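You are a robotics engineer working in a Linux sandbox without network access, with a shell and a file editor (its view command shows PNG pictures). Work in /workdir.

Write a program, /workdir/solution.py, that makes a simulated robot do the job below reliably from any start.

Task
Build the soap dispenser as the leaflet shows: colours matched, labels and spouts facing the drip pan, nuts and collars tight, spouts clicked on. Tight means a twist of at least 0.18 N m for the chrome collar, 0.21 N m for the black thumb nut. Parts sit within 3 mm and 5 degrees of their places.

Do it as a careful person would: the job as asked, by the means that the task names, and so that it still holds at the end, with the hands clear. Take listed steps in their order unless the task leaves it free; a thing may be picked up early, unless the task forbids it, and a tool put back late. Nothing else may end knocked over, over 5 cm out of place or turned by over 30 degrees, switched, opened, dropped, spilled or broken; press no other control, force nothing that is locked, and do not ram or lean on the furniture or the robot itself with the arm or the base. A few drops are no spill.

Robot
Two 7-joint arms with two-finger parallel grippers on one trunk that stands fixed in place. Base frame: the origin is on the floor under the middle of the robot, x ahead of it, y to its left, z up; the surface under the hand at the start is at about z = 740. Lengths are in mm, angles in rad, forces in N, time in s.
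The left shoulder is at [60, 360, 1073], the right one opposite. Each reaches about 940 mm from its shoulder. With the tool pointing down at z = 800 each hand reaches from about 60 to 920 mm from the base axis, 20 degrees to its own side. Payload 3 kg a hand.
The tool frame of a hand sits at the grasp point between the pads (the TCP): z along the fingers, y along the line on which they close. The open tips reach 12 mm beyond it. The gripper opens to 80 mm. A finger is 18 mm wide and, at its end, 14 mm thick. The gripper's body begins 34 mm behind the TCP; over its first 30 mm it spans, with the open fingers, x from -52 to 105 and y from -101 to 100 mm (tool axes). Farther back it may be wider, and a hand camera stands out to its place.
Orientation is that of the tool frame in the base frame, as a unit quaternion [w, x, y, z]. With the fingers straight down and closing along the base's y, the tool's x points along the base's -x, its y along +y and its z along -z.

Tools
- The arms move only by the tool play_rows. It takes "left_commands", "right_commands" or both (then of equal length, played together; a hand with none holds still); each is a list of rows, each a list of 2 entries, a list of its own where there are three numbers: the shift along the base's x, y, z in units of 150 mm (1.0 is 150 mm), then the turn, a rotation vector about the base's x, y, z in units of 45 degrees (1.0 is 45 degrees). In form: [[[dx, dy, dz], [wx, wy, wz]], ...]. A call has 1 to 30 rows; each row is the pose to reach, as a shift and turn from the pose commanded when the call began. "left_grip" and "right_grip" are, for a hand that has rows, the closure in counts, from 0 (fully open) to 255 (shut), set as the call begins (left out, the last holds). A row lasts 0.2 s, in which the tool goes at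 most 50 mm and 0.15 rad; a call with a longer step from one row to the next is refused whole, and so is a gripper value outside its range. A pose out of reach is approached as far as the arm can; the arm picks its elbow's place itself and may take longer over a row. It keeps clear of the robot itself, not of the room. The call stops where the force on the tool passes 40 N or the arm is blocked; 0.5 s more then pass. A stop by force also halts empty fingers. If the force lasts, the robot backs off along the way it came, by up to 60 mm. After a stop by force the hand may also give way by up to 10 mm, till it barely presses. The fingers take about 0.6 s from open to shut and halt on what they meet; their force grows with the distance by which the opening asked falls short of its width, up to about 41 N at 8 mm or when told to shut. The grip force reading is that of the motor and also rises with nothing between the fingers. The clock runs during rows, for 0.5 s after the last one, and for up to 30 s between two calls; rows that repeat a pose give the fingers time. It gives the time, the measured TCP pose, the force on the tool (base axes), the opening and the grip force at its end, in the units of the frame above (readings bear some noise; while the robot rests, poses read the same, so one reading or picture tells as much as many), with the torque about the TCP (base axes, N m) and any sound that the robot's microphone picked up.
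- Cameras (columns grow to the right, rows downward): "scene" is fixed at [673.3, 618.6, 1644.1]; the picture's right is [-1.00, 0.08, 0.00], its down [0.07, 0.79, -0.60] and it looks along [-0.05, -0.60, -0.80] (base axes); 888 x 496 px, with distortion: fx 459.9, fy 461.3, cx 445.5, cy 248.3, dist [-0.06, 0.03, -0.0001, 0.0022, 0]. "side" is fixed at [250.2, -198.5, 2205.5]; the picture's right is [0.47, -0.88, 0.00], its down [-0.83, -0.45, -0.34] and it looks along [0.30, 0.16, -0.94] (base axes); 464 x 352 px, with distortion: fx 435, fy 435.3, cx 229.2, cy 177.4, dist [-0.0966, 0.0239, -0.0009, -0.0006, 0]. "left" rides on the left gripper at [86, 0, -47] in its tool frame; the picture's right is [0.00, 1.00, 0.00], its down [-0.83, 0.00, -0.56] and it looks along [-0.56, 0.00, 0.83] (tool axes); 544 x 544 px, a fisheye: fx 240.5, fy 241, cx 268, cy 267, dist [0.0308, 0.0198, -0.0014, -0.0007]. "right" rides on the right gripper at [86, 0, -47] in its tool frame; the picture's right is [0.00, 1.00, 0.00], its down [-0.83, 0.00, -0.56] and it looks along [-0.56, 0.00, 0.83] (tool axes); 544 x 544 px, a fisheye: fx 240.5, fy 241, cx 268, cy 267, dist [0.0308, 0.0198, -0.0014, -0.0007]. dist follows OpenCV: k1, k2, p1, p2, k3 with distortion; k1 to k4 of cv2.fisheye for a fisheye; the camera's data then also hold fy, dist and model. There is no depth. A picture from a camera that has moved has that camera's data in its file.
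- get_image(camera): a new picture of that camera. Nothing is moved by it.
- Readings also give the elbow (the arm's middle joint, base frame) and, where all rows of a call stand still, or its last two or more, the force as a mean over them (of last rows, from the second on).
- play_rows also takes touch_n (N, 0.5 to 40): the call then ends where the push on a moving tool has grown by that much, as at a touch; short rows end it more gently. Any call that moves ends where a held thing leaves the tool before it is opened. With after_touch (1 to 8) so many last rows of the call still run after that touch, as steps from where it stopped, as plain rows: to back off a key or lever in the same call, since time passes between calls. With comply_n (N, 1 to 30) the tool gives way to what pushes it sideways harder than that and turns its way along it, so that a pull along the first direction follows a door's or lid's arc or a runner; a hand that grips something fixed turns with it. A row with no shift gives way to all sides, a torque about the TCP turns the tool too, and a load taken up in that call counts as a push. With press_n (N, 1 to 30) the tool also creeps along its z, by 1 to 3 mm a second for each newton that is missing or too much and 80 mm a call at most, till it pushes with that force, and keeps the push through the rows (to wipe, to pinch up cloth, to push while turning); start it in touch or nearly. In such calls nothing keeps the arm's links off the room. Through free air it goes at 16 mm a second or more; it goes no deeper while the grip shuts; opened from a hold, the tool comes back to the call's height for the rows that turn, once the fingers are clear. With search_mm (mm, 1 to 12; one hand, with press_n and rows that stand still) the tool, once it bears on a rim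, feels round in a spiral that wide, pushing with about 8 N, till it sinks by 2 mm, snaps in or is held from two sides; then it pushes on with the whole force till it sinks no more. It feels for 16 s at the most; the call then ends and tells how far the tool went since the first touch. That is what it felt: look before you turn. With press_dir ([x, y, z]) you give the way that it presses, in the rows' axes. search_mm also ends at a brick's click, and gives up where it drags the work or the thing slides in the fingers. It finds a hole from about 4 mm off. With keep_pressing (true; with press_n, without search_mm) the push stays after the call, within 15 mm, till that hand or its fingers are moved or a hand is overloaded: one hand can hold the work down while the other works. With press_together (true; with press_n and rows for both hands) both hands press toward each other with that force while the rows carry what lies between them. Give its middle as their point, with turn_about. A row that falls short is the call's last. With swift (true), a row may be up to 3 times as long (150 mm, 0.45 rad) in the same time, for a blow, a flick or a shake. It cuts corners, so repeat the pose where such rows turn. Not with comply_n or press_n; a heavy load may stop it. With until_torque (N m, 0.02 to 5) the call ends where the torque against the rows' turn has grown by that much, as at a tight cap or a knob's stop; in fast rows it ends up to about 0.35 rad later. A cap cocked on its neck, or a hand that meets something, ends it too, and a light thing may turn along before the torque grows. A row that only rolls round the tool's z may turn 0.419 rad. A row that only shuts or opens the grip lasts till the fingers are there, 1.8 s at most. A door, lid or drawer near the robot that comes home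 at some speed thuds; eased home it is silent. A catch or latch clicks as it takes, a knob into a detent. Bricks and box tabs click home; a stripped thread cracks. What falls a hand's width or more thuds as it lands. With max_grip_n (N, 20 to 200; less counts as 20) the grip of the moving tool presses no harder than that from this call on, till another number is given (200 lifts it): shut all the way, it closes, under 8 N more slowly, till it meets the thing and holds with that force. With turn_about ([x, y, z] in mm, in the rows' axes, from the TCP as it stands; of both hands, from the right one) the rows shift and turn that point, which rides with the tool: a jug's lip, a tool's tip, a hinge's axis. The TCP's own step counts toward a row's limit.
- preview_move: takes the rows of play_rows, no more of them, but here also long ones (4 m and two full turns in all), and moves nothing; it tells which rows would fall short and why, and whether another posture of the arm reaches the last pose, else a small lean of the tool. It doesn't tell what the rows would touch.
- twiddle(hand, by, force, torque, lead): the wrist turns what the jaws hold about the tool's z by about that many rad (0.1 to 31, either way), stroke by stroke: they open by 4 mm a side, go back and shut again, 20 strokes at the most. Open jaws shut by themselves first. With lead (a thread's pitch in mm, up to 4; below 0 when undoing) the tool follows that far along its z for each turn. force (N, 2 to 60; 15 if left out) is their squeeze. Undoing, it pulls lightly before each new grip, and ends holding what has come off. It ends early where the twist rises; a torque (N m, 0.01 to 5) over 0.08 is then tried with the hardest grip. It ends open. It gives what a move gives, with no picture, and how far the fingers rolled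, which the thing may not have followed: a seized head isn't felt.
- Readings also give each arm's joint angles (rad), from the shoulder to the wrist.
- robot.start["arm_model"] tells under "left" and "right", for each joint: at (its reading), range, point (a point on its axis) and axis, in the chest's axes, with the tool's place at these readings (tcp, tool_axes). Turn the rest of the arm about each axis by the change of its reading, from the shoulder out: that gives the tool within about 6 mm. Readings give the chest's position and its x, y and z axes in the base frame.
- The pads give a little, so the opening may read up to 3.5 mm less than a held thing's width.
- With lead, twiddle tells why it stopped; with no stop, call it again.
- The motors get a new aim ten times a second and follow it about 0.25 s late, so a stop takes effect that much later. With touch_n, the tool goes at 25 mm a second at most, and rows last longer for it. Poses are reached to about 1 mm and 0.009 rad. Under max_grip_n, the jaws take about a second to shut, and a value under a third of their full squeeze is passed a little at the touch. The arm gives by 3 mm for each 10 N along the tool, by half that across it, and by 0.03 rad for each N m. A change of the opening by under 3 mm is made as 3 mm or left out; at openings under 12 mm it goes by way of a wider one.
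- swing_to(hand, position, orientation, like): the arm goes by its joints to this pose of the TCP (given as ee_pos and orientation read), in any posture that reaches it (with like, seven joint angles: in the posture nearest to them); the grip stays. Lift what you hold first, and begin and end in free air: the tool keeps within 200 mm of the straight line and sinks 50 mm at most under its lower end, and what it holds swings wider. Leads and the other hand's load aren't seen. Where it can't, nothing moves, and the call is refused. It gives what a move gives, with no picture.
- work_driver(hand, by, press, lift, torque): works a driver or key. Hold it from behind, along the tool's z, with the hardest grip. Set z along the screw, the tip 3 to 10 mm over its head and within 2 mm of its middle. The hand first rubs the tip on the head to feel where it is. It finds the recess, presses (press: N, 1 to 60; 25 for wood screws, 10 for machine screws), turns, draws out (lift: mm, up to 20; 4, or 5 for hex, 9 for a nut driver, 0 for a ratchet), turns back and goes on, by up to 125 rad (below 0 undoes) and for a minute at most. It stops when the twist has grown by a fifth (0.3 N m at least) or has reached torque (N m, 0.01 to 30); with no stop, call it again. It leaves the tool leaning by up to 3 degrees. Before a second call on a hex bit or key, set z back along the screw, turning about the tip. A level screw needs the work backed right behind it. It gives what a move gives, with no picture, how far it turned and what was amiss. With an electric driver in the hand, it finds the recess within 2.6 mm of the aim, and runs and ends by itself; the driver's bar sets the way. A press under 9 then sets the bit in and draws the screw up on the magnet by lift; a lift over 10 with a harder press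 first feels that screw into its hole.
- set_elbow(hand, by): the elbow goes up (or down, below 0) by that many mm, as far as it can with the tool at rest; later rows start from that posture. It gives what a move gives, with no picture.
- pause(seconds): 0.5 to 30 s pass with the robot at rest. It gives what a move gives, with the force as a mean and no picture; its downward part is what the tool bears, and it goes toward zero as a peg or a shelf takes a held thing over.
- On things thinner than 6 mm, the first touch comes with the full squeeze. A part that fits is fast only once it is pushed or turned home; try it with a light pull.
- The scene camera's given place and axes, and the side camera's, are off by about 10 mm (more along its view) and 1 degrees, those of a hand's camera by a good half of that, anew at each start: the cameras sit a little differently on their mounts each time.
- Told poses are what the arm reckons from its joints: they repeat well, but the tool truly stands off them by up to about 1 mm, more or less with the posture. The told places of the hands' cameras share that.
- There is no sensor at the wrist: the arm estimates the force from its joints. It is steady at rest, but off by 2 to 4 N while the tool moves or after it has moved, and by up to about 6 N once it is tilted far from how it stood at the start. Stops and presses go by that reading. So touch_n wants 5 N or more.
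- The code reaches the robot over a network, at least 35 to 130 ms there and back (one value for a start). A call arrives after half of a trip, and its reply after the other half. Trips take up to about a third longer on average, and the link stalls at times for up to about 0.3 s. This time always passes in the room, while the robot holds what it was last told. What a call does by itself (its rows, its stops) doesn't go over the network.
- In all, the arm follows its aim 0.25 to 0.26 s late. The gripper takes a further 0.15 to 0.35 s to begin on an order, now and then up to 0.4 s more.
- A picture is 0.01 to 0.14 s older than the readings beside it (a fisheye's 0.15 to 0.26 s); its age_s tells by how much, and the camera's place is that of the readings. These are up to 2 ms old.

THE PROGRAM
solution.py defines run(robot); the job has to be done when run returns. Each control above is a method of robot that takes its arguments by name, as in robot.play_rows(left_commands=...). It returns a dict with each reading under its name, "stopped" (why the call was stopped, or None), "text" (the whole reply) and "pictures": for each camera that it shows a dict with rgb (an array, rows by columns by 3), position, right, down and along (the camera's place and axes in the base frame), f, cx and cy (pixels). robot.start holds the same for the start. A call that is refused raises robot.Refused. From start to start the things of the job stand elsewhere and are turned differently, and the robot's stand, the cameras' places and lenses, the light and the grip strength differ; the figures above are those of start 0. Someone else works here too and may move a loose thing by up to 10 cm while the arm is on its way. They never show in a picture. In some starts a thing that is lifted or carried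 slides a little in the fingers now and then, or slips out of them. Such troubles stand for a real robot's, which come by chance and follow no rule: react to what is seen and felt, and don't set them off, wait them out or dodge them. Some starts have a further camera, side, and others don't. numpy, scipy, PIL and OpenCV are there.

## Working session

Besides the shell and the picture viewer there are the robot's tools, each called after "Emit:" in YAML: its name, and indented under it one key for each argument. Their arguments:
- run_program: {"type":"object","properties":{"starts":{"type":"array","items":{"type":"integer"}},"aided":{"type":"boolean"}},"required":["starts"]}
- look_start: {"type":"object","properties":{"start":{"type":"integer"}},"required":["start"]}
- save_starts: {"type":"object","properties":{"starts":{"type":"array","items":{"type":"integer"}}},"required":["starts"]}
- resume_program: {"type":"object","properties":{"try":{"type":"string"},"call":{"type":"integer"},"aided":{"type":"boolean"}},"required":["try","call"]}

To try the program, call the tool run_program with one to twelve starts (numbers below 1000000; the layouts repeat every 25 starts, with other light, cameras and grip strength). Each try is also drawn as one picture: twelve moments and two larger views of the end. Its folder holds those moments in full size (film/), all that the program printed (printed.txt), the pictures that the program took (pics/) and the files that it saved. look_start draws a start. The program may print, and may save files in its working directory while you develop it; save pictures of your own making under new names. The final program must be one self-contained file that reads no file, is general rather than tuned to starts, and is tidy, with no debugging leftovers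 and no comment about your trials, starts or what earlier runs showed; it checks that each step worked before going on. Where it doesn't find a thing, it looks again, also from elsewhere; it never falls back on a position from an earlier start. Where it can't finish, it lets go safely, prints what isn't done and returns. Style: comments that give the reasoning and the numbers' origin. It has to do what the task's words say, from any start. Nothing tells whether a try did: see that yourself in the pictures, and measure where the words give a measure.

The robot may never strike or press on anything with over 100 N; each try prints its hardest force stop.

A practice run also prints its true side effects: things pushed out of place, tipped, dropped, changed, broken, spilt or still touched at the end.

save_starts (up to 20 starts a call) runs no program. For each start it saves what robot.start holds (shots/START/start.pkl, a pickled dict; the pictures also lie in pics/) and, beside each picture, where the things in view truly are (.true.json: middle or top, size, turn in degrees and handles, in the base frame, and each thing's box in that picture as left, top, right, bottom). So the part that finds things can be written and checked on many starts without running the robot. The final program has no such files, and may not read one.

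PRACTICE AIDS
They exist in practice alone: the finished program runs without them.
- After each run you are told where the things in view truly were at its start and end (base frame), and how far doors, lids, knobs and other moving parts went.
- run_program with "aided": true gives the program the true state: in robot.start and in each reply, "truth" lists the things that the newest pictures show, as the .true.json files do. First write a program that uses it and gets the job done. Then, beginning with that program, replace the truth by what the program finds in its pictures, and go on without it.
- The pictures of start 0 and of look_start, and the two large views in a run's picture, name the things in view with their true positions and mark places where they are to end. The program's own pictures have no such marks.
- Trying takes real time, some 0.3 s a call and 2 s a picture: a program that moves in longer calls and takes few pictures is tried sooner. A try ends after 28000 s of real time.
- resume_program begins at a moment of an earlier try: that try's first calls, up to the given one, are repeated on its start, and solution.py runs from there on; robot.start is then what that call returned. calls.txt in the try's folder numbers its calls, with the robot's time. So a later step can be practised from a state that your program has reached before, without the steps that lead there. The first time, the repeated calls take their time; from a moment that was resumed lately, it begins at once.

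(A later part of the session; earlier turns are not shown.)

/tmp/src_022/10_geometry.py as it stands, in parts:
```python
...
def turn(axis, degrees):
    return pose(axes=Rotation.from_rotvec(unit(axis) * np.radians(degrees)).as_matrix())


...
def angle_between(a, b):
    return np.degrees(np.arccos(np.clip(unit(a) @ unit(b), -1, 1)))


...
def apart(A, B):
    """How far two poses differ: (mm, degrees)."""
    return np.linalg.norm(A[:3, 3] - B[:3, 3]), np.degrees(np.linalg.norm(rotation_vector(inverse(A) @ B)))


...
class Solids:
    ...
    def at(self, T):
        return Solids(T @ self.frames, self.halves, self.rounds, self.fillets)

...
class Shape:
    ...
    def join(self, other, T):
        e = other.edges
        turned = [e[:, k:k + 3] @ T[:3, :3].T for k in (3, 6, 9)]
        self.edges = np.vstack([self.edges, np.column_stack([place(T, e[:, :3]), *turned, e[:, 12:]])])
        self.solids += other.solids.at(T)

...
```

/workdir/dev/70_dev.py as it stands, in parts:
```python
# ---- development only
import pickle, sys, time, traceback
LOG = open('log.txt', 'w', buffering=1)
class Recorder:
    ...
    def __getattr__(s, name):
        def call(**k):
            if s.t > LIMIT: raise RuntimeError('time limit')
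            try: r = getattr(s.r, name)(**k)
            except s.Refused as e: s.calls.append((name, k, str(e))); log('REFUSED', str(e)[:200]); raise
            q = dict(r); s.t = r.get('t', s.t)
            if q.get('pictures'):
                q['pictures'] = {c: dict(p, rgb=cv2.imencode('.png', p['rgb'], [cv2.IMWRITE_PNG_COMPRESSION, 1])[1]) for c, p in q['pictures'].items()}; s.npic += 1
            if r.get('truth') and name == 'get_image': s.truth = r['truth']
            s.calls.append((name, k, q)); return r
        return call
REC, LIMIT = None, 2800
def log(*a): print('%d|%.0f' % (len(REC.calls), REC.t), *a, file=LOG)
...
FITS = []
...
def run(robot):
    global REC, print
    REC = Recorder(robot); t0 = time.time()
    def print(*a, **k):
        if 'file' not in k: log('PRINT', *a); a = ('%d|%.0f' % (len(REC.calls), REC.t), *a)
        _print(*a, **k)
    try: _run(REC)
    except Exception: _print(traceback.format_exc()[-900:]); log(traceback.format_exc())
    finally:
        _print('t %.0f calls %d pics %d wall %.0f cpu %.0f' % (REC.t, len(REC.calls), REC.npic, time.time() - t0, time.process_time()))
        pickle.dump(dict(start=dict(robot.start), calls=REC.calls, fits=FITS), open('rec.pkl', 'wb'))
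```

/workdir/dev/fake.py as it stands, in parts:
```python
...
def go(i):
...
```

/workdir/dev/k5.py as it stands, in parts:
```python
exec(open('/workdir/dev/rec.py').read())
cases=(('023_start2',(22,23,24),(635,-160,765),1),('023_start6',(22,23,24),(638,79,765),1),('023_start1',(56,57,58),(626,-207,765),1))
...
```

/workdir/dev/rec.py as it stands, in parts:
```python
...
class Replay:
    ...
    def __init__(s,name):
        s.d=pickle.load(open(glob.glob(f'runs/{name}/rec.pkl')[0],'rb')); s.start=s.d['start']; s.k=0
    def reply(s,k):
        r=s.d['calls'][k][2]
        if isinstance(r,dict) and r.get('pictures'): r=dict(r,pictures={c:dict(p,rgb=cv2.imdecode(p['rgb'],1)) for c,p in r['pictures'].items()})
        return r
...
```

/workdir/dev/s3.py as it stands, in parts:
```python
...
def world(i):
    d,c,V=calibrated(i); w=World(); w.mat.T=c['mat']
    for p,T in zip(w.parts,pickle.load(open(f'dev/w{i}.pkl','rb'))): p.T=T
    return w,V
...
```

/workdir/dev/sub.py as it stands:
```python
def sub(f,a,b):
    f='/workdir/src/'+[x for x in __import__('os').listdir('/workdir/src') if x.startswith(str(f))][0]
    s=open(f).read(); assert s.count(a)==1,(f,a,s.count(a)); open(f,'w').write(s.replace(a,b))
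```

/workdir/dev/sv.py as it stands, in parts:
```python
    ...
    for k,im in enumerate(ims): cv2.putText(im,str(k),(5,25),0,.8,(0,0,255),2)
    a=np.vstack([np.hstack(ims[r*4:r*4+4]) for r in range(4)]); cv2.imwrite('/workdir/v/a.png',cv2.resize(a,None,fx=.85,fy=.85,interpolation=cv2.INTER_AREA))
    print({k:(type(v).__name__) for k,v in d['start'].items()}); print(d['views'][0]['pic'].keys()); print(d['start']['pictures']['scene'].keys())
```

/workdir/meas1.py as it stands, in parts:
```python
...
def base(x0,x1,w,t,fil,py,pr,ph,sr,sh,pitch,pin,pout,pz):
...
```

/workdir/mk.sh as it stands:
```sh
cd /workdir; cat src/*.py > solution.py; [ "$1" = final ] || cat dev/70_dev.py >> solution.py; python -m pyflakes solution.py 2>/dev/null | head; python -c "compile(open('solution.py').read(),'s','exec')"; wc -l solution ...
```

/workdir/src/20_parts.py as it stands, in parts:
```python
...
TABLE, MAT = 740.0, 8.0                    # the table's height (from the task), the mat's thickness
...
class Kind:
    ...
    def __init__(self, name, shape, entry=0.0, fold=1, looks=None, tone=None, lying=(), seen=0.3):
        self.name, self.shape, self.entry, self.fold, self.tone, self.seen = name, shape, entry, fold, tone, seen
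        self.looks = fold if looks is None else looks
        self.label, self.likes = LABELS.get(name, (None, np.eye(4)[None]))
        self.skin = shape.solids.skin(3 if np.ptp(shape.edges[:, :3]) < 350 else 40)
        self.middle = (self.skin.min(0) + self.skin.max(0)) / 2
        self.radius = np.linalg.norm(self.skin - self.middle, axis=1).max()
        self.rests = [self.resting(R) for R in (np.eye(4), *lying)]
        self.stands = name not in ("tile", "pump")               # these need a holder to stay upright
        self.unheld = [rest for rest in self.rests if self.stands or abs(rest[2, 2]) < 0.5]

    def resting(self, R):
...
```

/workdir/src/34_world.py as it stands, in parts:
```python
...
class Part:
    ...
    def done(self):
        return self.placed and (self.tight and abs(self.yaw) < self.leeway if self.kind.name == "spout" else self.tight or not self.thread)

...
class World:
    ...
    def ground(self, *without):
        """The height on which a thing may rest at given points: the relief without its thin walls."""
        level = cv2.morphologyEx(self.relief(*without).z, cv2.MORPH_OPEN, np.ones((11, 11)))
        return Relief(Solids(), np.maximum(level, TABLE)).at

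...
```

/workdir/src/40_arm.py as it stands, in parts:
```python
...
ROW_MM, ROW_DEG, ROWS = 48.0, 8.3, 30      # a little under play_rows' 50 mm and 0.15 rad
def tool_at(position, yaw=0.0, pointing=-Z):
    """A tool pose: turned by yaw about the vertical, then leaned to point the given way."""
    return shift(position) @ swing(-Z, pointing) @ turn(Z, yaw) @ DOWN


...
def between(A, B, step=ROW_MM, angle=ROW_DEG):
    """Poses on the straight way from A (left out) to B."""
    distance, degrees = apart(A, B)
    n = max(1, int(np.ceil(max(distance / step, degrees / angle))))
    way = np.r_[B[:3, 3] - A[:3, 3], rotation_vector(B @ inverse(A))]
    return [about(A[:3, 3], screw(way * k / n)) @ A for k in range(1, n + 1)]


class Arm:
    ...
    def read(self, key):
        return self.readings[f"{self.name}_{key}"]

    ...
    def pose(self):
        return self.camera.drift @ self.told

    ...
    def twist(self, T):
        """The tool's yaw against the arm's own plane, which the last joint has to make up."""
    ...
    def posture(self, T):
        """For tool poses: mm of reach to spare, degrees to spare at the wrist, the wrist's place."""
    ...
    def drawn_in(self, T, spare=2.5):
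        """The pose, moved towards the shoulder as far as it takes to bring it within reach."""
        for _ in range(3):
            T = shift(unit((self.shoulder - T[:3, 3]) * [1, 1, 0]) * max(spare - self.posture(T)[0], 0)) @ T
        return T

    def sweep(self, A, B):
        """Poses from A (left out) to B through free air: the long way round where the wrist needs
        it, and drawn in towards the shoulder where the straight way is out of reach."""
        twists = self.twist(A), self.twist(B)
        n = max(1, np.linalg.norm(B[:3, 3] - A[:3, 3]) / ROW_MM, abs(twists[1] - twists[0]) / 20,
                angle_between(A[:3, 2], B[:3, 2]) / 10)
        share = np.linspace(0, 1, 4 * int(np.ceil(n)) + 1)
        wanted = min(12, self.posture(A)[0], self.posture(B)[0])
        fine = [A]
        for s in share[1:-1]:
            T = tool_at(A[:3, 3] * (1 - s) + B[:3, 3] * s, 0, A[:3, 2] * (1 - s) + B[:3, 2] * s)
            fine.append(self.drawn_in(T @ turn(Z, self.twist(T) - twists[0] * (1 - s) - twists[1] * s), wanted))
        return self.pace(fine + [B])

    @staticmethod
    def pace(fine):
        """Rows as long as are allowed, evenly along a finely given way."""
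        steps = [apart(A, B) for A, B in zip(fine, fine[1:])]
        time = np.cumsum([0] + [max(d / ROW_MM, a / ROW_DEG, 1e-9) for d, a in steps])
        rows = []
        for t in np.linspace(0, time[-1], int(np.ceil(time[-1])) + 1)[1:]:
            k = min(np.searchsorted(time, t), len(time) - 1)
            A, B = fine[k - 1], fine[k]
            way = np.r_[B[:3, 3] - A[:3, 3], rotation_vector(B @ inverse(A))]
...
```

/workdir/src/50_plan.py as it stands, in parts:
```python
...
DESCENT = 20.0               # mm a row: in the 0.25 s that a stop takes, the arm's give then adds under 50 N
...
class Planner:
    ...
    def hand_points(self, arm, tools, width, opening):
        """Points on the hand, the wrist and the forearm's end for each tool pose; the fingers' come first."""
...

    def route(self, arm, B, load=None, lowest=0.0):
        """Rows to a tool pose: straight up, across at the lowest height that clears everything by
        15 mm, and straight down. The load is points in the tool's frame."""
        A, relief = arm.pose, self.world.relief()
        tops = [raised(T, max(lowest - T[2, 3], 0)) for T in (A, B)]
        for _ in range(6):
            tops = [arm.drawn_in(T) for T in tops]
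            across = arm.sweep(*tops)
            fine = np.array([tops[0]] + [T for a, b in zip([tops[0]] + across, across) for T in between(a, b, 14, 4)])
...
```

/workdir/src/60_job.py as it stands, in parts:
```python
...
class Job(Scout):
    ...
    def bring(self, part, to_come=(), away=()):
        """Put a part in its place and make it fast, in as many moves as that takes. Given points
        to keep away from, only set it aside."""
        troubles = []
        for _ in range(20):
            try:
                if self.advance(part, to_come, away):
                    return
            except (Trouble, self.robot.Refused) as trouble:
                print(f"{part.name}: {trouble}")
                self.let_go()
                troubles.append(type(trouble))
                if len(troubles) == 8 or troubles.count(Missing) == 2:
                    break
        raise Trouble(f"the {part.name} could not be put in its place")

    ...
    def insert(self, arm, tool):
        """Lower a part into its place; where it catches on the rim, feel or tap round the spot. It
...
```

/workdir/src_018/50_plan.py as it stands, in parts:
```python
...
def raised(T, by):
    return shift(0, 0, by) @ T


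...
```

```bash
cd /workdir && for k in 103 111 114 116 117 124; do d=runs/024_start$k; echo == $k $(stat -c %y $d/log.txt | cut -c12-19) $(ls $d/pics | wc -l); tail -3 $d/log.txt | cut -c1-170; tail -2 $d/printed.txt | cut -c1-200; done; ls -la --time-style=full-iso runs/024_start103 runs/024_start101 | cut -c24-120
```

```text
== 103 20:02:22 342
580|1257   fit confirm ptile e0.77 d -0.4,-0.3,0.1 r -0.0,-0.0,0.9 tru 0.1,-0.5,-0.2 pic 166
580|1257   fit confirm pan e0.95 d -0.2,-0.0,-0.2 r -0.1,-0.2,-0.1 tru 0.3,-0.1,-0.3 pic 166
580|1257   fit confirm grid e0.70 d 0.1,0.0,-0.6 r -0.2,0.0,0.0 tru 0.3,-0.2,0.2 pic 166
532|1140 nut: it slipped out of the fingers
570|1239 pump: it slipped out of the fingers
== 111 19:34:52 234
299|568 ELBOW right 0.71>0.50 None
300|571     r play 11 642.8,-218.7,945.0 d 0.3,0.4,-0.0 a0.1 F 2.4,-0.5,-1.3 Mz-0.18 j-1.360 q0.1,0.4,0.3,-0.5 g79.6/0  
302|574     r play 8 722.0,-189.3,984.9 d -0.5,-0.2,-0.1 a0.4 F 1.3,-1.6,0.4 Mz0.07 j-2.288 q-0.1,0.5,0.5,-0.3 g79.6/0  
201|384 green tile: it is nowhere to be seen
220|433 green tile: it is not where it was
== 114 20:02:17 364
548|1305     r play 7 698.5,-240.3,935.6 d 0.1,-0.4,0.6 a0.2 F -0.2,-3.0,-1.0 Mz-0.02 j-2.021 q-0.5,0.5,0.7,0.1 g80.0/0  
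550|1306 ELBOW right 0.67>0.51 None
551|1310     r play 11 709.0,-330.2,945.7 d 0.6,-0.4,0.7 a0.2 F 0.1,-1.3,-0.3 Mz-0.10 j-2.409 q-0.1,0.5,0.3,-0.6 g80.0/0  
454|1063 grid: the hand met something on its way down
505|1180 grid: it is not where it was
== 116 20:02:32 332
572|1246 ELBOW right 0.59>0.40 None
573|1250     r play 11 682.8,-280.2,945.1 d 0.5,0.0,0.1 a0.2 F 1.4,3.9,-1.3 Mz0.23 j-1.916 q0.0,0.4,0.2,-0.5 g79.6/0  
575|1253     r play 8 762.0,-251.0,985.0 d -0.3,-0.7,0.0 a0.5 F 0.6,2.3,-1.7 Mz0.16 j-2.852 q-0.2,0.6,0.4,-0.3 g79.6/0  
449|945 pump: it slipped out of the fingers
529|1126 pump: it is nowhere to be seen
== 117 19:35:08 172
282|596   fit confirm ptile e0.71 d -0.1,-0.3,0.1 r 0.0,-0.1,0.0 tru -0.3,0.5,-0.3 pic 81
282|596   fit confirm pan e0.93 d -0.2,-0.2,-0.3 r 0.1,-0.0,-0.0 tru -0.2,0.5,-0.0 pic 81
282|596   fit confirm grid e0.73 d 0.1,0.1,0.3 r 0.1,-0.1,-0.1 tru -0.3,-0.9,-0.3 pic 81
207|443 orange tile: it slipped out of the fingers
266|561 bar: it slipped out of the fingers
== 124 20:02:21 382
579|1204 ELBOW right 0.41>0.41 None
580|1207     r play 11 642.8,-169.8,945.0 d -0.3,-0.1,0.0 a0.3 F 1.5,0.5,-1.0 Mz-0.13 j-1.330 q0.2,0.4,0.2,-0.5 g80.0/0  
582|1210     r play 8 723.2,-139.1,984.9 d 0.1,0.6,-0.1 a0.3 F -0.6,-0.4,-1.0 Mz-0.04 j-2.251 q0.0,0.6,0.4,-0.2 g80.0/0  
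493|981 purple tile: it is nowhere to be seen
501|1011 bar: it slipped out of the fingers


ent      4096 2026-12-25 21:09:43.915254946 +0000 .
ent      4096 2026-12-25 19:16:12.446967649 +0000 ..
ent     34189 1970-01-01 00:00:00.000000000 +0000 calls.txt
ent      4096 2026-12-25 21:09:43.279254919 +0000 film
ent   1321998 1970-01-01 00:00:00.000000000 +0000 film.png
ent    153665 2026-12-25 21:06:36.103247024 +0000 log.txt
ent     36864 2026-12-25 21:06:27.143246646 +0000 pics
ent      1771 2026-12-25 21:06:36.103247024 +0000 printed.txt
ent 214266461 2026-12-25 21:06:36.331247034 +0000 rec.pkl
ent    146070 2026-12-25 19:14:45.245097023 +0000 solution.py



ent   4096 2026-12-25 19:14:46.390964019 +0000 .
ent   4096 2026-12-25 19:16:12.446967649 +0000 ..
ent  36864 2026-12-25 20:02:20.823084415 +0000 .link
ent  72963 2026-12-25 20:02:22.707084494 +0000 log.txt
ent  12288 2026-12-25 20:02:20.815084414 +0000 pics
ent    424 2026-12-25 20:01:53.423083259 +0000 printed.txt
ent 146070 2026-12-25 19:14:45.058268069 +0000 solution.py
```

```bash
cd /workdir && for k in 120:591:780 114:291:560 105:221:470 106:686:1000; do IFS=: read s a b <<<$k; echo == $s; grep -E 'SEARCH|PRINT|PLAN|EXP' runs/024_start$s/log.txt | awk -F'|' -v a=$a -v b=$b '$1>=a && $1<=b' | cut -c1-150 | head -22; done; ls runs/024_start120/film
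```

```text
== 120
591|1401 EXP DROP nut from 592.3,358.8,748.0 at 703.9,99.6,850.7 row 9 of 18
592|1403 PRINT nut: it slipped out of the fingers
608|1443 SEARCH review 2s nut None
638|1502 SEARCH search_table 7s nut None
673|1576 SEARCH search_table 10s nut None
673|1576 PRINT nut: it is nowhere to be seen
686|1619 SEARCH review 3s nut 786.9,161.8,893.8 t90 e0.59 
695|1645 SEARCH inspect 1s nut None
695|1645 PRINT nut: it is not where it was
708|1685 SEARCH review 2s nut None
743|1752 SEARCH search_table 5s nut None
777|1819 SEARCH search_table 6s nut None
777|1819 PRINT nut: it is nowhere to be seen
777|1819 EXP RESULT nut FAIL the nut could not be put in its place True truth 
777|1819 PLAN pump 858.7,-189.9,812.6 t0  right lean 21>21 w8/24 final cost 4.3
== 114
291|659 EXP DROP grid from 631.3,-289.6,748.1 at 671.2,-177.9,830.4 row 5 of 10
292|660 PRINT grid: it slipped out of the fingers
306|690 SEARCH review 7s grid None
337|753 SEARCH search_table 7s grid 635.1,-120.5,758.0 t0 e0.53 tru 2.9,-0.5,-1.0
345|792 SEARCH inspect 4s grid 635.6,-121.8,758.0 t0 e0.37 tru 2.4,0.8,-1.0
345|792 PLAN grid 635.6,-121.8,758.0 t0  left lean 0>0 w4/16 final cost 0.4
352|812 PRINT grid: the hand met something on its way down
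365|840 SEARCH review 6s grid None
401|916 SEARCH search_table 9s grid None
439|1001 SEARCH search_table 9s grid 635.1,-121.8,758.0 t0 e0.43 tru 1.9,0.8,-1.0
447|1040 SEARCH inspect 4s grid 635.6,-122.1,758.0 t0 e0.39 tru 1.4,1.1,-1.0
447|1040 PLAN grid 635.6,-122.1,758.0 t0  left lean 0>0 w4/16 final cost 4.4
454|1063 PRINT grid: the hand met something on its way down
463|1081 SEARCH review 5s grid None
497|1147 SEARCH search_table 8s grid 634.6,-120.7,758.0 t0 e0.53 tru 2.4,-0.3,-1.0
505|1180 SEARCH inspect 4s grid None
505|1180 PRINT grid: it is not where it was
515|1210 SEARCH review 11s grid None
== 105
221|449 EXP DROP bar from 871.2,-60.8,760.2 at 839.5,-77.3,905.8 row 8 of 30
222|450 PRINT bar: it slipped out of the fingers
234|475 SEARCH review 7s bar None
265|529 SEARCH search_table 14s bar None
302|610 SEARCH search_table 5s bar None
302|610 PRINT bar: it is nowhere to be seen
311|645 SEARCH review 7s bar None
348|722 SEARCH search_table 5s bar None
380|786 SEARCH search_table 17s bar 696.1,-67.1,765.1 t7 e0.54 tru 144.9,-19.9,8.9
388|828 SEARCH inspect 6s bar None
388|828 PRINT bar: it is not where it was
399|863 SEARCH review 15s bar 840.9,-87.8,775.0 t15 e0.86 tru 0.1,0.8,-1.0
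406|904 SEARCH inspect 6s bar 840.7,-87.9,774.8 t16 e0.91 tru 0.3,0.9,-0.8
406|904 PLAN bar 840.7,-87.9,774.8 t16 aside None
406|904 PLAN bar 840.7,-87.9,774.8 t16 aside None
406|904 PLAN bar 840.7,-87.9,774.8 t16 aside None
406|904 PLAN bar 840.7,-87.9,774.8 t16 aside None
406|904 PLAN bar 840.7,-87.9,774.8 t16 aside None
406|904 PLAN bar 840.7,-87.9,774.8 t16 aside None
406|904 PLAN bar 840.7,-87.9,774.8 t16 aside None
406|904 PLAN bar 840.7,-87.9,774.8 t16 aside None
406|904 PLAN bar 840.7,-87.9,774.8 t16 aside None
== 106
686|1608 EXP DROP bar from 870.9,-58.7,760.1 at 841.2,-92.7,905.0 row 8 of 34
687|1609 PRINT bar: it slipped out of the fingers
697|1630 SEARCH review 10s bar None; gtile None
736|1722 SEARCH search_table 16s bar None; gtile None
776|1815 SEARCH search_table 12s bar None; gtile None
776|1815 PRINT bar: it is nowhere to be seen
785|1850 SEARCH review 13s bar 828.8,-102.9,778.1 t16 e0.78 tru 0.2,-1.1,-1.1; gtile None
794|1901 SEARCH inspect 6s bar 829.0,-102.7,777.7 t15 e0.78 tru 0.0,-1.3,-0.7
794|1901 PLAN bar 829.0,-102.7,777.7 t15 aside right lean 12>21 w42/56 to 634.8,-253.2 cost 13.2
807|1936 PLAN gflask 658.7,356.8,795.6 t0  left lean 0>0 w48/64 final cost 1.5
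815|1959 EXP DROP gflask from 658.4,356.9,740.0 at 705.5,226.6,925.3 row 8 of 23
816|1960 PRINT green flask: it slipped out of the fingers
829|1982 SEARCH review 17s gtile None; gflask None; pflask 878.7,95.1,772.0 t90 e0.32 tru 0.3,-1.1,-0.0
860|2061 SEARCH search_table 17s gtile None; gflask None
897|2147 SEARCH search_table 13s gtile None; gflask None
897|2147 PRINT green flask: it is nowhere to be seen
907|2186 SEARCH review 4s gtile None; gflask None
945|2255 SEARCH search_table 18s gtile None; gflask 787.4,150.0,787.7 t70 e0.49 tru -0.4,-1.0,0.3
953|2308 SEARCH inspect 3s gflask 786.9,150.4,788.8 t69 e0.55 tru 0.1,-1.4,-0.8
953|2308 PLAN gflask 786.9,150.4,788.8 t69 aside left lean 8>53 w48/64 to 615.3,7.6 cost 19.9
966|2343 PLAN gflask 635.0,18.1,803.5 t0  left lean 0>0 w48/64 final cost 1.0
975|2361 SEARCH inspect 2s gflask 613.5,5.6,803.5 t0 e0.54 tru -0.5,-0.6,-0.5
00_0s.png
01_52s.png
02_143s.png
03_234s.png
04_383s.png
05_596s.png
06_918s.png
07_1132s.png
08_1430s.png
09_1769s.png
10_2182s.png
11_2555s.png
```

```bash
cd /workdir && cat > dev/pics.py <<'EOF'
# python dev/pics.py run:call[,call..] ...  -> v/a.png (the pictures at or just after those calls)
import sys,glob,os,cv2,numpy as np
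ims=[]; size=int(os.environ.get('S',380))
for a in sys.argv[1:]:
    run,calls=a.split(':'); fs=sorted(glob.glob(f'/workdir/runs/{run}/pics/*.png'),key=lambda f:int(os.path.basename(f).split('_')[0]))
    for c in calls.split(','):
        c,n=(c.split('+')+['1'])[:2]
        for f in [f for f in fs if int(os.path.basename(f).split('_')[0])>=int(c)][:int(n)]:
            im=cv2.resize(cv2.imread(f)[20:470,47:497],(size,size),interpolation=cv2.INTER_AREA); cv2.putText(im,run[9:]+' '+os.path.basename(f)[:-4],(3,14),0,.5,(0,255,255),1); ims.append(im)
w=1520//size
while len(ims)%w: ims.append(ims[0]*0)
cv2.imwrite('/workdir/v/a.png',np.vstack([np.hstack(ims[k:k+w]) for k in range(0,len(ims),w)]))
EOF
python dev/pics.py 024_start120:593+4 024_start114:338+3,346 024_start101:1095+2 024_start116:450+2
```

```text
(no output)
```

View /workdir/v/a.png

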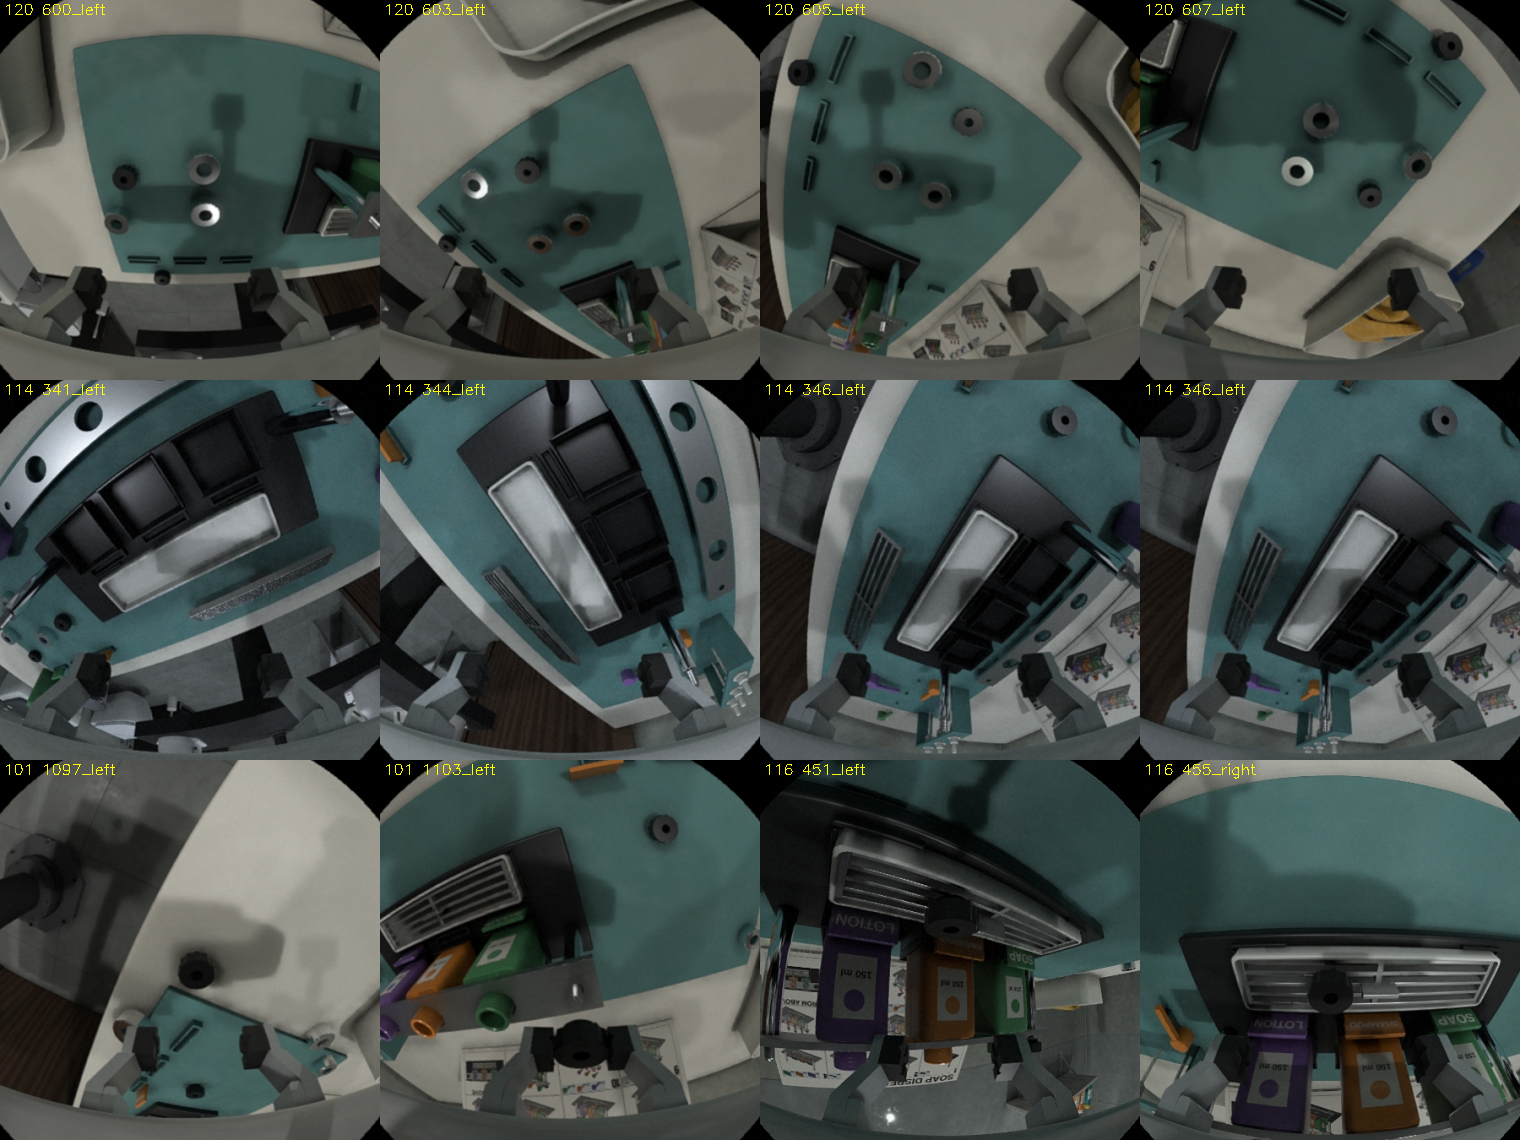

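```bash
cd /workdir && cat > dev/pics.py <<'EOF'
# python dev/pics.py run:pic[+n][,..] ...  -> v/a.png (pictures by their index in the log)
import sys,glob,os,cv2,numpy as np
ims=[]; size=int(os.environ.get('S',380))
for a in sys.argv[1:]:
    run,calls=a.split(':'); fs=sorted(glob.glob(f'/workdir/runs/{run}/pics/*.png'),key=lambda f:int(os.path.basename(f).split('_')[0])); fs=[f for f in fs if not os.path.basename(f).startswith('000')]
    for c in calls.split(','):
        c,n=map(int,(c.split('+')+['1'])[:2])
        for k in range(c,c+n):
            im=cv2.resize(cv2.imread(fs[k])[20:470,47:497],(size,size),interpolation=cv2.INTER_AREA); cv2.putText(im,'%s %d'%(run[9:],k),(3,14),0,.5,(0,255,255),1); ims.append(im)
w=1520//size
while len(ims)%w: ims.append(ims[0]*0)
cv2.imwrite('/workdir/v/a.png',np.vstack([np.hstack(ims[k:k+w]) for k in range(0,len(ims),w)]))
EOF
for k in 120:591 116:448 103:569 101:1093 108:606; do IFS=: read s a <<<$k; echo $s $(awk -F'|' -v a=$a '$1>a' runs/024_start$s/log.txt | grep -m1 -o 'pic [0-9]*'); done; grep -E 'SEARCH' runs/024_start116/log.txt | tail -4 | cut -c1-200;  grep -E 'SEARCH' runs/024_start108/log.txt | grep pump | tail -14 | cut -c1-200; grep -E 'SEARCH' runs/024_start101/log.txt | grep pump | tail -12 | cut -c1-200
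```

```text
120 pic 148
116 pic 111
103 pic 166
101 pic 339
108 pic 170
463|984 SEARCH review 10s pump None
493|1048 SEARCH search_table 8s pump None
529|1126 SEARCH search_table 9s pump None
540|1174 SEARCH review 10s pump None
763|2049 SEARCH review 7s pump None; pflask None
795|2111 SEARCH search_table 21s pump None; pflask None
831|2201 SEARCH search_table 13s pump 872.5,359.2,748.8 t84 e0.24 tru 0.5,-666.2,6.2; pflask None
840|2241 SEARCH inspect 1s pump None
853|2273 SEARCH review 4s pump None; pflask None
892|2346 SEARCH search_table 22s pump None; pflask None
926|2432 SEARCH search_table 22s pump None; pflask None
939|2494 SEARCH review 4s pump 1026.3,357.5,748.8 t84 e0.36 tru -153.3,-664.5,6.2; pflask None
946|2522 SEARCH inspect 1s pump 1036.8,353.3,748.8 t84 e0.40 tru -163.8,-660.3,6.2
956|2554 SEARCH review 4s pump 1046.8,358.4,748.8 t84 e0.34 tru -173.8,-665.4,6.2; pflask None
961|2571 SEARCH inspect 1s pump 1046.4,359.1,746.5 t85 e0.46 tru -173.4,-666.1,8.5
972|2607 SEARCH review 4s pump 1051.7,359.0,748.8 t84 e0.40 tru -178.7,-666.0,6.2; pflask None
979|2634 SEARCH inspect 1s pump 1019.1,354.9,748.8 t84 e0.41 tru -146.1,-661.9,6.2
1062|2824 SEARCH review 12s pump 712.9,-90.6,773.1 t84 e0.33 tru 69.1,29.6,67.9; pflask None; collar 637.6,-173.4,756.5 t0 e0.77 tru -46.6,328.4,0.5
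1184|2903 SEARCH inspect 1s pump None
1196|2932 SEARCH review 6s otile 639.7,128.9,762.1 t0 e0.69 tru 0.3,-0.9,-0.1; pump None
1226|2991 SEARCH search_table 11s pump None
1262|3069 SEARCH search_table 5s pump None
1274|3102 SEARCH review 3s pump None
1311|3172 SEARCH search_table 15s pump None
1347|3251 SEARCH search_table 15s pump 735.6,-78.4,782.9 t83 e0.26 tru 170.4,-51.6,-25.9
1355|3290 SEARCH inspect 4s pump None
1370|3328 SEARCH review 11s pump None
1409|3406 SEARCH search_table 5s pump None
1449|3482 SEARCH search_table 12s pump None
1468|3534 SEARCH review 11s pump None; pump 782.8,-60.3,841.4 t0 e0.43 tru 0.2,0.3,-0.4
```

```bash
cd /workdir && python dev/pics.py 024_start120:144+4 024_start116:108+2 024_start103:163+2 024_start101:336+2 024_start108:167+2
```

```text
(no output)
```

View /workdir/v/a.png

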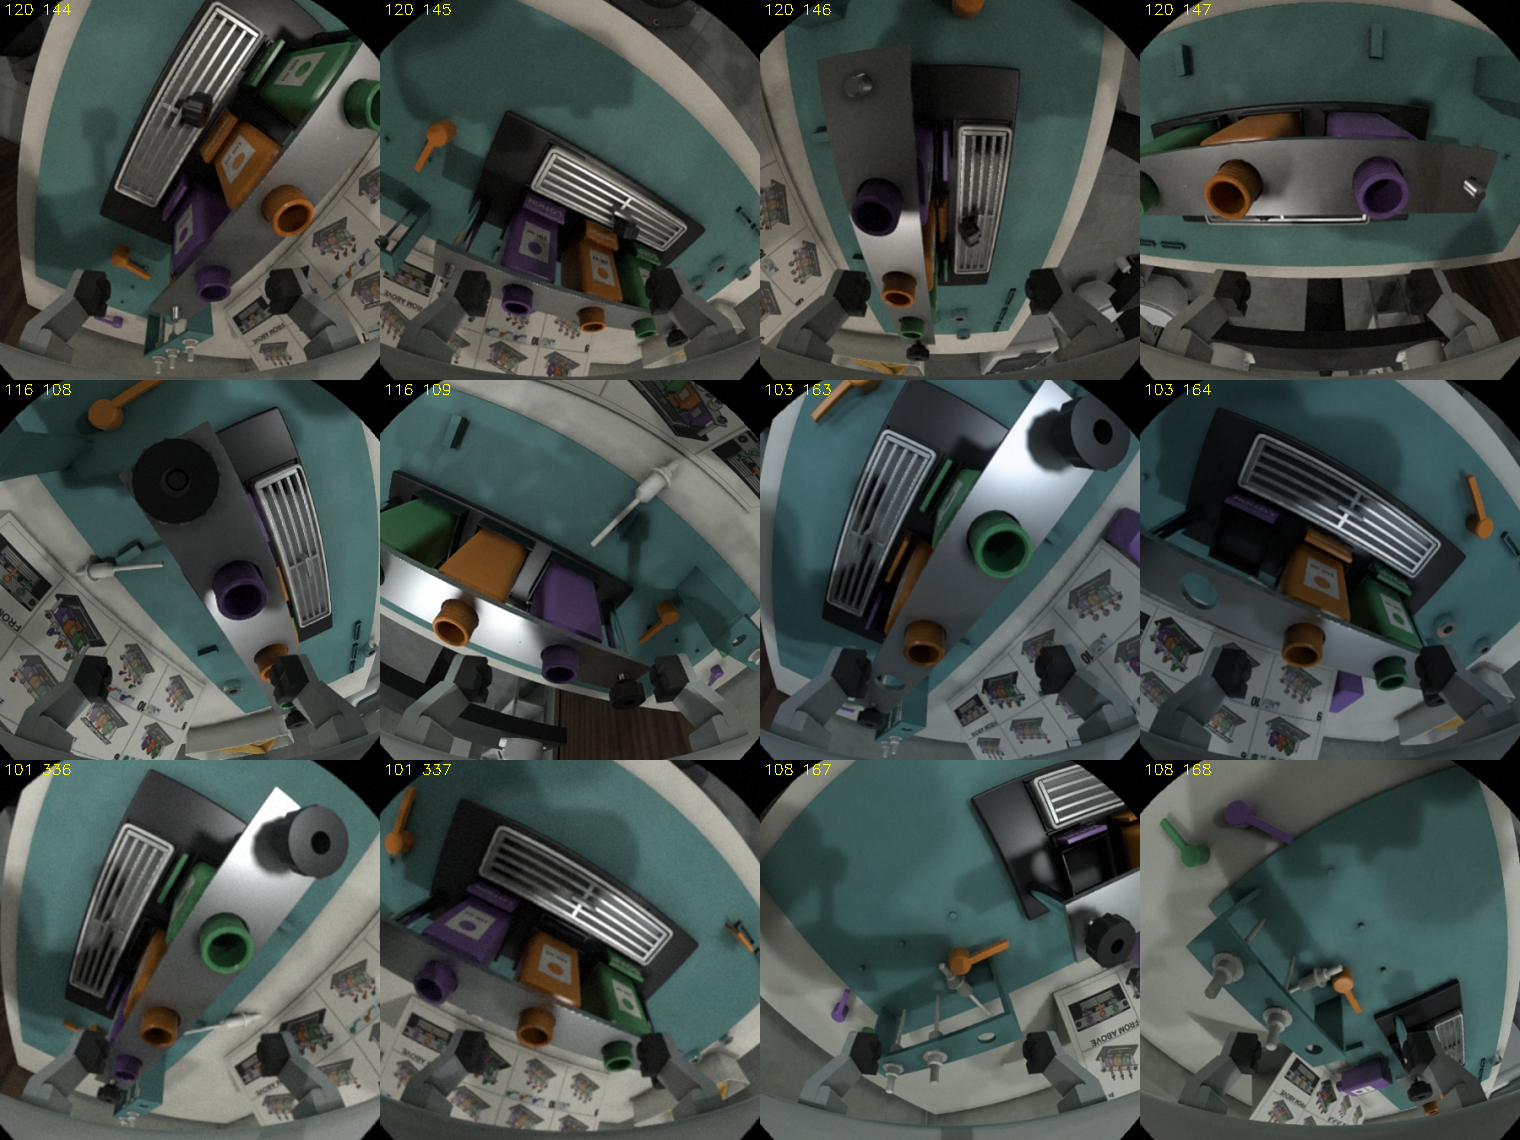

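```bash
cd /workdir && cat > /tmp/e5.py <<'EOF'
import sys; sys.path.insert(0,'dev')
from sub import sub
sub(20,'''        self.unheld = [rest for rest in self.rests if self.stands or abs(rest[2, 2]) < 0.5]
''','''        # Outside its holder a pump can only lie, but a tile that drops straight may stay on its edge.
        self.unheld = {"tile": self.rests[:3], "pump": self.rests[1:]}.get(name, self.rests)
''')
sub(34,'''        """The height on which a thing may rest at given points: the relief without its thin walls."""
        level = cv2.morphologyEx(self.relief(*without).z, cv2.MORPH_OPEN, np.ones((11, 11)))
''','''        """The height on which a thing may rest at given points: the relief without its slits and thin walls."""
        level = cv2.morphologyEx(self.relief(*without).z, cv2.MORPH_CLOSE, np.ones((9, 9)))
        level = cv2.morphologyEx(level, cv2.MORPH_OPEN, np.ones((11, 11)))
''')
s=open('src/40_arm.py').read()
a,b=s.index('    def sweep('),s.index('    @staticmethod\n    def pace')
s=s[:a]+'''    def sweep(self, A, B, lane=np.inf):
        """Poses from A (left out) to B through free air: the long way round where the wrist needs
        it, and drawn in towards the shoulder where the straight way is out of reach. Between its
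        ends, the way keeps to the robot's side of the lane (an x)."""
        twists, length = (self.twist(A), self.twist(B)), np.linalg.norm(B[:3, 3] - A[:3, 3])
        n = max(1, length / ROW_MM, abs(twists[1] - twists[0]) / 20, angle_between(A[:3, 2], B[:3, 2]) / 10)
        share = np.linspace(0, 1, 4 * int(np.ceil(n)) + 1)
        wanted = min(12, self.posture(A)[0], self.posture(B)[0])
        fine = [A]
        for s in share[1:-1]:
            point = A[:3, 3] * (1 - s) + B[:3, 3] * s
            point[0] -= np.clip(point[0] - lane, 0, 3 * length * min(s, 1 - s))
            T = tool_at(point, 0, A[:3, 2] * (1 - s) + B[:3, 2] * s)
            fine.append(self.drawn_in(T @ turn(Z, self.twist(T) - twists[0] * (1 - s) - twists[1] * s), wanted))
        return self.pace(fine + [B])

'''+s[b:]
open('src/40_arm.py','w').write(s)
s=open('src/50_plan.py').read()
a=s.index('    def route(')
s=s[:a]+'''    def crossing(self, arm, B, load, lowest, lane=np.inf):
        """The way to over a tool pose at the lowest height that clears everything by 15 mm: its rows,
        poses every 14 mm from its beginning on, and how high each of these would have to be at least."""
        relief, tops = self.world.relief(), [raised(T, max(lowest - T[2, 3], 0)) for T in (arm.pose, B)]
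        for _ in range(6):
            tops = [arm.drawn_in(T) for T in tops]
            rows = arm.sweep(*tops, lane)
            fine = np.array(tops[:1] + [T for a, b in zip(tops[:1] + rows, rows) for T in between(a, b, 14, 4)])
            points = np.concatenate([self.hand_points(arm, fine, arm.gap, arm.gap if len(load) else 80),
                                     load @ fine[:, :3, :3].transpose(0, 2, 1) + fine[:, None, :3, 3]], 1)
            need = fine[:, 2, 3] + (relief.at(points, 12) + 15 - points[..., 2]).max(1)
            if (need < fine[:, 2, 3] + 1).all():
                break
            tops = [raised(T, max(need[need > fine[:, 2, 3]].max() - T[2, 3], 0)) for T in tops]
        return rows, fine, np.maximum(need, lowest)

    def carry(self, arm, B, load, lowest, lane):
        """Poses along a way for a load, and how much harm a drop would do on it. The load rises only
        where it has to, by a slope that ends a good row early."""
        _, fine, need = self.crossing(arm, B, load, lowest, lane)
        k = np.arange(len(fine))
        need = (need - 14 * np.maximum(np.abs(k[:, None] - k) - 4, 0)).max(1)
        need[0], need[-1] = max(need[0], arm.pose[2, 3]), max(need[-1], B[2, 3])
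        need = np.minimum(np.maximum.accumulate(need), np.maximum.accumulate(need[::-1])[::-1])
        fine = np.array([arm.drawn_in(raised(T, min(z - T[2, 3], 0))) for T, z in zip(fine, need)])
        # What drops topples by half its height and bounces by some third of its fall. It is past
        # fetching off the table's front edge, and mostly so behind the base.
        x, _, z = (load @ fine[:, :3, :3].transpose(0, 2, 1) + fine[:, None, :3, 3]).transpose(2, 0, 1)
        fall, x = z.min(1) - TABLE, x.mean(1) - self.world.mat.T[0, 3]
        scatter = 20 + np.ptp(z, axis=1) / 2 + fall / 3
        harm = sum(1 / (1 + np.exp(3 * room / scatter)) for room in (x + 194, 65 - x)) + fall / 400
        to_spare = arm.posture(fine)[1]
        strained = to_spare.min() < min(to_spare[0], to_spare[-1], 18) - 3
        return harm.mean() + len(fine) / 1000 + (strained and lane < np.inf), fine

    def route(self, arm, B, load=np.zeros((0, 3)), lowest=0.0):
        """Rows to a tool pose: straight up, across, and straight down. A load (points in the
        tool's frame) is carried low and over the open front of the mat as far as that can be done."""
        if len(load):
            lanes = self.world.mat.T[0, 3] - np.array([-np.inf, 30, 70, 110])
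            fine = min((self.carry(arm, B, load, lowest, lane) for lane in lanes), key=lambda way: way[0])[1]
            across = arm.pace(fine)
        else:
            across, fine, _ = self.crossing(arm, B, load, lowest)
        # A row is repeated at each corner, or the arm would cut it.
        up = between(arm.pose, fine[0]) + [fine[0]] if apart(arm.pose, fine[0])[0] > 2 else []
        down = [fine[-1]] + between(fine[-1], B, DESCENT) if apart(B, fine[-1])[0] > 0.01 else []
        return up + across + down
'''
open('src/50_plan.py','w').write(s)
sub(60,'troubles.count(Missing) == 2','troubles.count(Missing) == 3')
s=open('dev/70_dev.py').read()
s=s.replace("dict(p, rgb=cv2.imencode('.png', p['rgb'], [cv2.IMWRITE_PNG_COMPRESSION, 1])[1])","dict(p, rgb=s.npic)").replace("cpu %.0f' % (REC.t, len(REC.calls), REC.npic, time.time() - t0, time.process_time()))","cpu %.0f MB %.0f' % (REC.t, len(REC.calls), REC.npic, time.time() - t0, time.process_time(), resource.getrusage(0).ru_maxrss / 1e3))").replace('import pickle,','import pickle, resource,')
s=s.replace("            s.calls.append((name, k, q)); return r","            s.calls.append((name, k, q))\n            if len(s.calls) % 100 == 0: pickle.dump(dict(start=dict(s.start), calls=s.calls, fits=FITS), open('rec.pkl', 'wb'))\n            return r")
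open('dev/70_dev.py','w').write(s)
s=open('dev/rec.py').read()
s=s.replace("s.start=s.d['start']; s.k=0","s.start=s.d['start']; s.k=0\n        s.files=[f for f in sorted(glob.glob(f'runs/{name}/pics/*.png'),key=lambda f:int(os.path.basename(f).split('_')[0])) if not os.path.basename(f).startswith('000')]")
s=s.replace("rgb=cv2.imdecode(p['rgb'],1)","rgb=cv2.imread(s.files[p['rgb']])[...,::-1] if isinstance(p['rgb'],int) else cv2.imdecode(p['rgb'],1)")
open('dev/rec.py','w').write(s)
EOF
python /tmp/e5.py && cat > dev/l1.py <<'EOF'
# routes chosen for loads in the kinematic stand-in
import sys; args=sys.argv[1:]; sys.argv=sys.argv[:1]
exec(open('/workdir/dev/fake.py').read())
_carry=Planner.carry; seen=[]; img=[]
def carry(P,arm,B,load,lowest,lane):
    r=_carry(P,arm,B,load,lowest,lane); seen.append((r[0],r[1],arm.part.kind.name))
    if len(seen)==4:
        k=int(np.argmin([s[0] for s in seen])); f=seen[k][1]
        if np.ptp(f[:,1,3])>20: print('  %s %d'%(seen[0][2][:4],k),' '.join('%.2f'%s[0] for s in seen),'|',' '.join('%.0f,%.0f,%.0f'%tuple(T[:3,3]) for T in f[np.linspace(0,len(f)-1,6).astype(int)]))
        seen.clear()
    return r
Planner.carry=carry
for a in args: go(int(a))
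EOF
python dev/l1.py 8
```

```text
  pan 2 0.12 0.12 0.12 0.12 | 589,-6,798 600,-12,798 623,-24,798 647,-36,803 669,-48,803 692,-60,803
  grid 3 0.24 0.24 0.24 0.16 | 640,-410,787 638,-340,787 638,-269,797 638,-198,814 638,-126,814 714,-60,817
  tile 2 0.16 0.16 0.16 0.17 | 623,286,822 648,231,822 670,176,822 678,106,822 685,47,822 744,12,826
  tile 3 0.15 0.15 0.15 0.14 | 623,146,804 638,94,804 638,39,804 638,-16,821 677,-43,830 744,-60,830
  tile 3 0.16 0.16 0.15 0.14 | 623,216,803 638,135,803 638,52,803 638,-32,803 664,-108,821 744,-132,826
  bar 3 0.75 0.52 0.46 0.44 | 869,-96,901 704,-116,905 638,-141,905 638,-165,911 638,-191,809 638,-217,789
  flas 2 0.57 0.29 0.26 0.27 | 853,219,869 761,199,870 678,164,877 678,85,897 678,14,897 634,-60,896
  flas 3 0.27 0.25 0.23 0.20 | 635,-61,846 638,-47,846 638,-30,846 638,-13,859 690,1,886 784,12,886
  flas 3 0.37 0.28 0.27 0.27 | 853,295,846 744,269,863 638,236,863 638,133,863 638,34,856 635,-61,856
  flas 3 0.91 0.44 0.37 0.35 | 851,147,871 756,118,884 662,87,884 638,-7,884 677,-94,958 782,-130,973
  bar 3 0.39 0.37 0.35 0.29 | 635,-253,787 638,-198,787 638,-143,831 665,-86,870 719,-74,899 784,-60,902
  nut 3 0.29 0.24 0.23 0.22 | 692,368,775 638,315,787 638,229,792 638,154,792 695,94,882 784,70,903
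  nut 3 0.31 0.28 0.24 0.23 | 590,217,795 630,128,795 638,31,795 638,-78,795 675,-161,855 784,-190,903
  pump 1 0.97 0.85 0.85 0.85 | 857,-290,973 845,-292,973 820,-295,973 800,-299,973 802,-304,973 826,-310,973
  pump 2 0.74 0.36 0.34 0.34 | 785,-286,914 709,-262,914 678,-182,914 678,-105,914 696,-16,974 783,12,1005
  pump 2 0.91 0.58 0.55 0.55 | 857,-345,973 772,-320,973 687,-295,973 678,-188,973 692,-100,973 783,-60,1005
  pump 2 0.90 0.58 0.55 0.55 | 857,-400,973 767,-374,973 678,-343,973 678,-250,973 694,-163,974 783,-132,1005
  coll 3 0.15 0.15 0.13 0.13 | 768,340,795 677,315,798 638,256,795 638,166,794 638,84,793 634,-13,791
  coll 3 0.47 0.47 0.47 0.46 | 634,-14,838 654,6,866 686,7,907 718,9,935 751,10,935 783,12,938
  coll 3 0.43 0.28 0.25 0.24 | 708,288,782 638,230,791 638,139,791 638,49,791 676,-29,880 782,-59,939
  coll 3 0.34 0.31 0.28 0.25 | 591,155,789 631,95,789 638,18,789 638,-62,794 697,-113,906 784,-132,937
  spou 3 0.58 0.38 0.31 0.28 | 877,-499,829 762,-471,829 646,-443,794 638,-318,794 638,-199,794 622,-73,794
  spou 3 0.42 0.38 0.38 0.22 | 625,-74,783 638,-56,784 638,-38,784 638,-20,784 664,-3,895 783,12,940
  spou 2 0.51 0.42 0.31 1.16 | 787,-302,817 703,-278,817 678,-186,818 678,-98,914 659,-3,942 621,88,842
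  spou 3 0.52 0.51 0.47 0.45 | 623,87,890 638,56,892 638,26,892 638,-4,892 648,-35,892 784,-60,939
  spou 3 0.66 0.35 0.33 0.33 | 815,-500,823 708,-467,823 638,-387,823 638,-277,823 667,-170,892 784,-132,939
8 t 1140 calls 551 cpu 52 (7.8, 287, ['advance', 'bring']) barR* flaL* flaL* rake*(804,-223) rake*(789,-241) colL* spoR* spoR*
```

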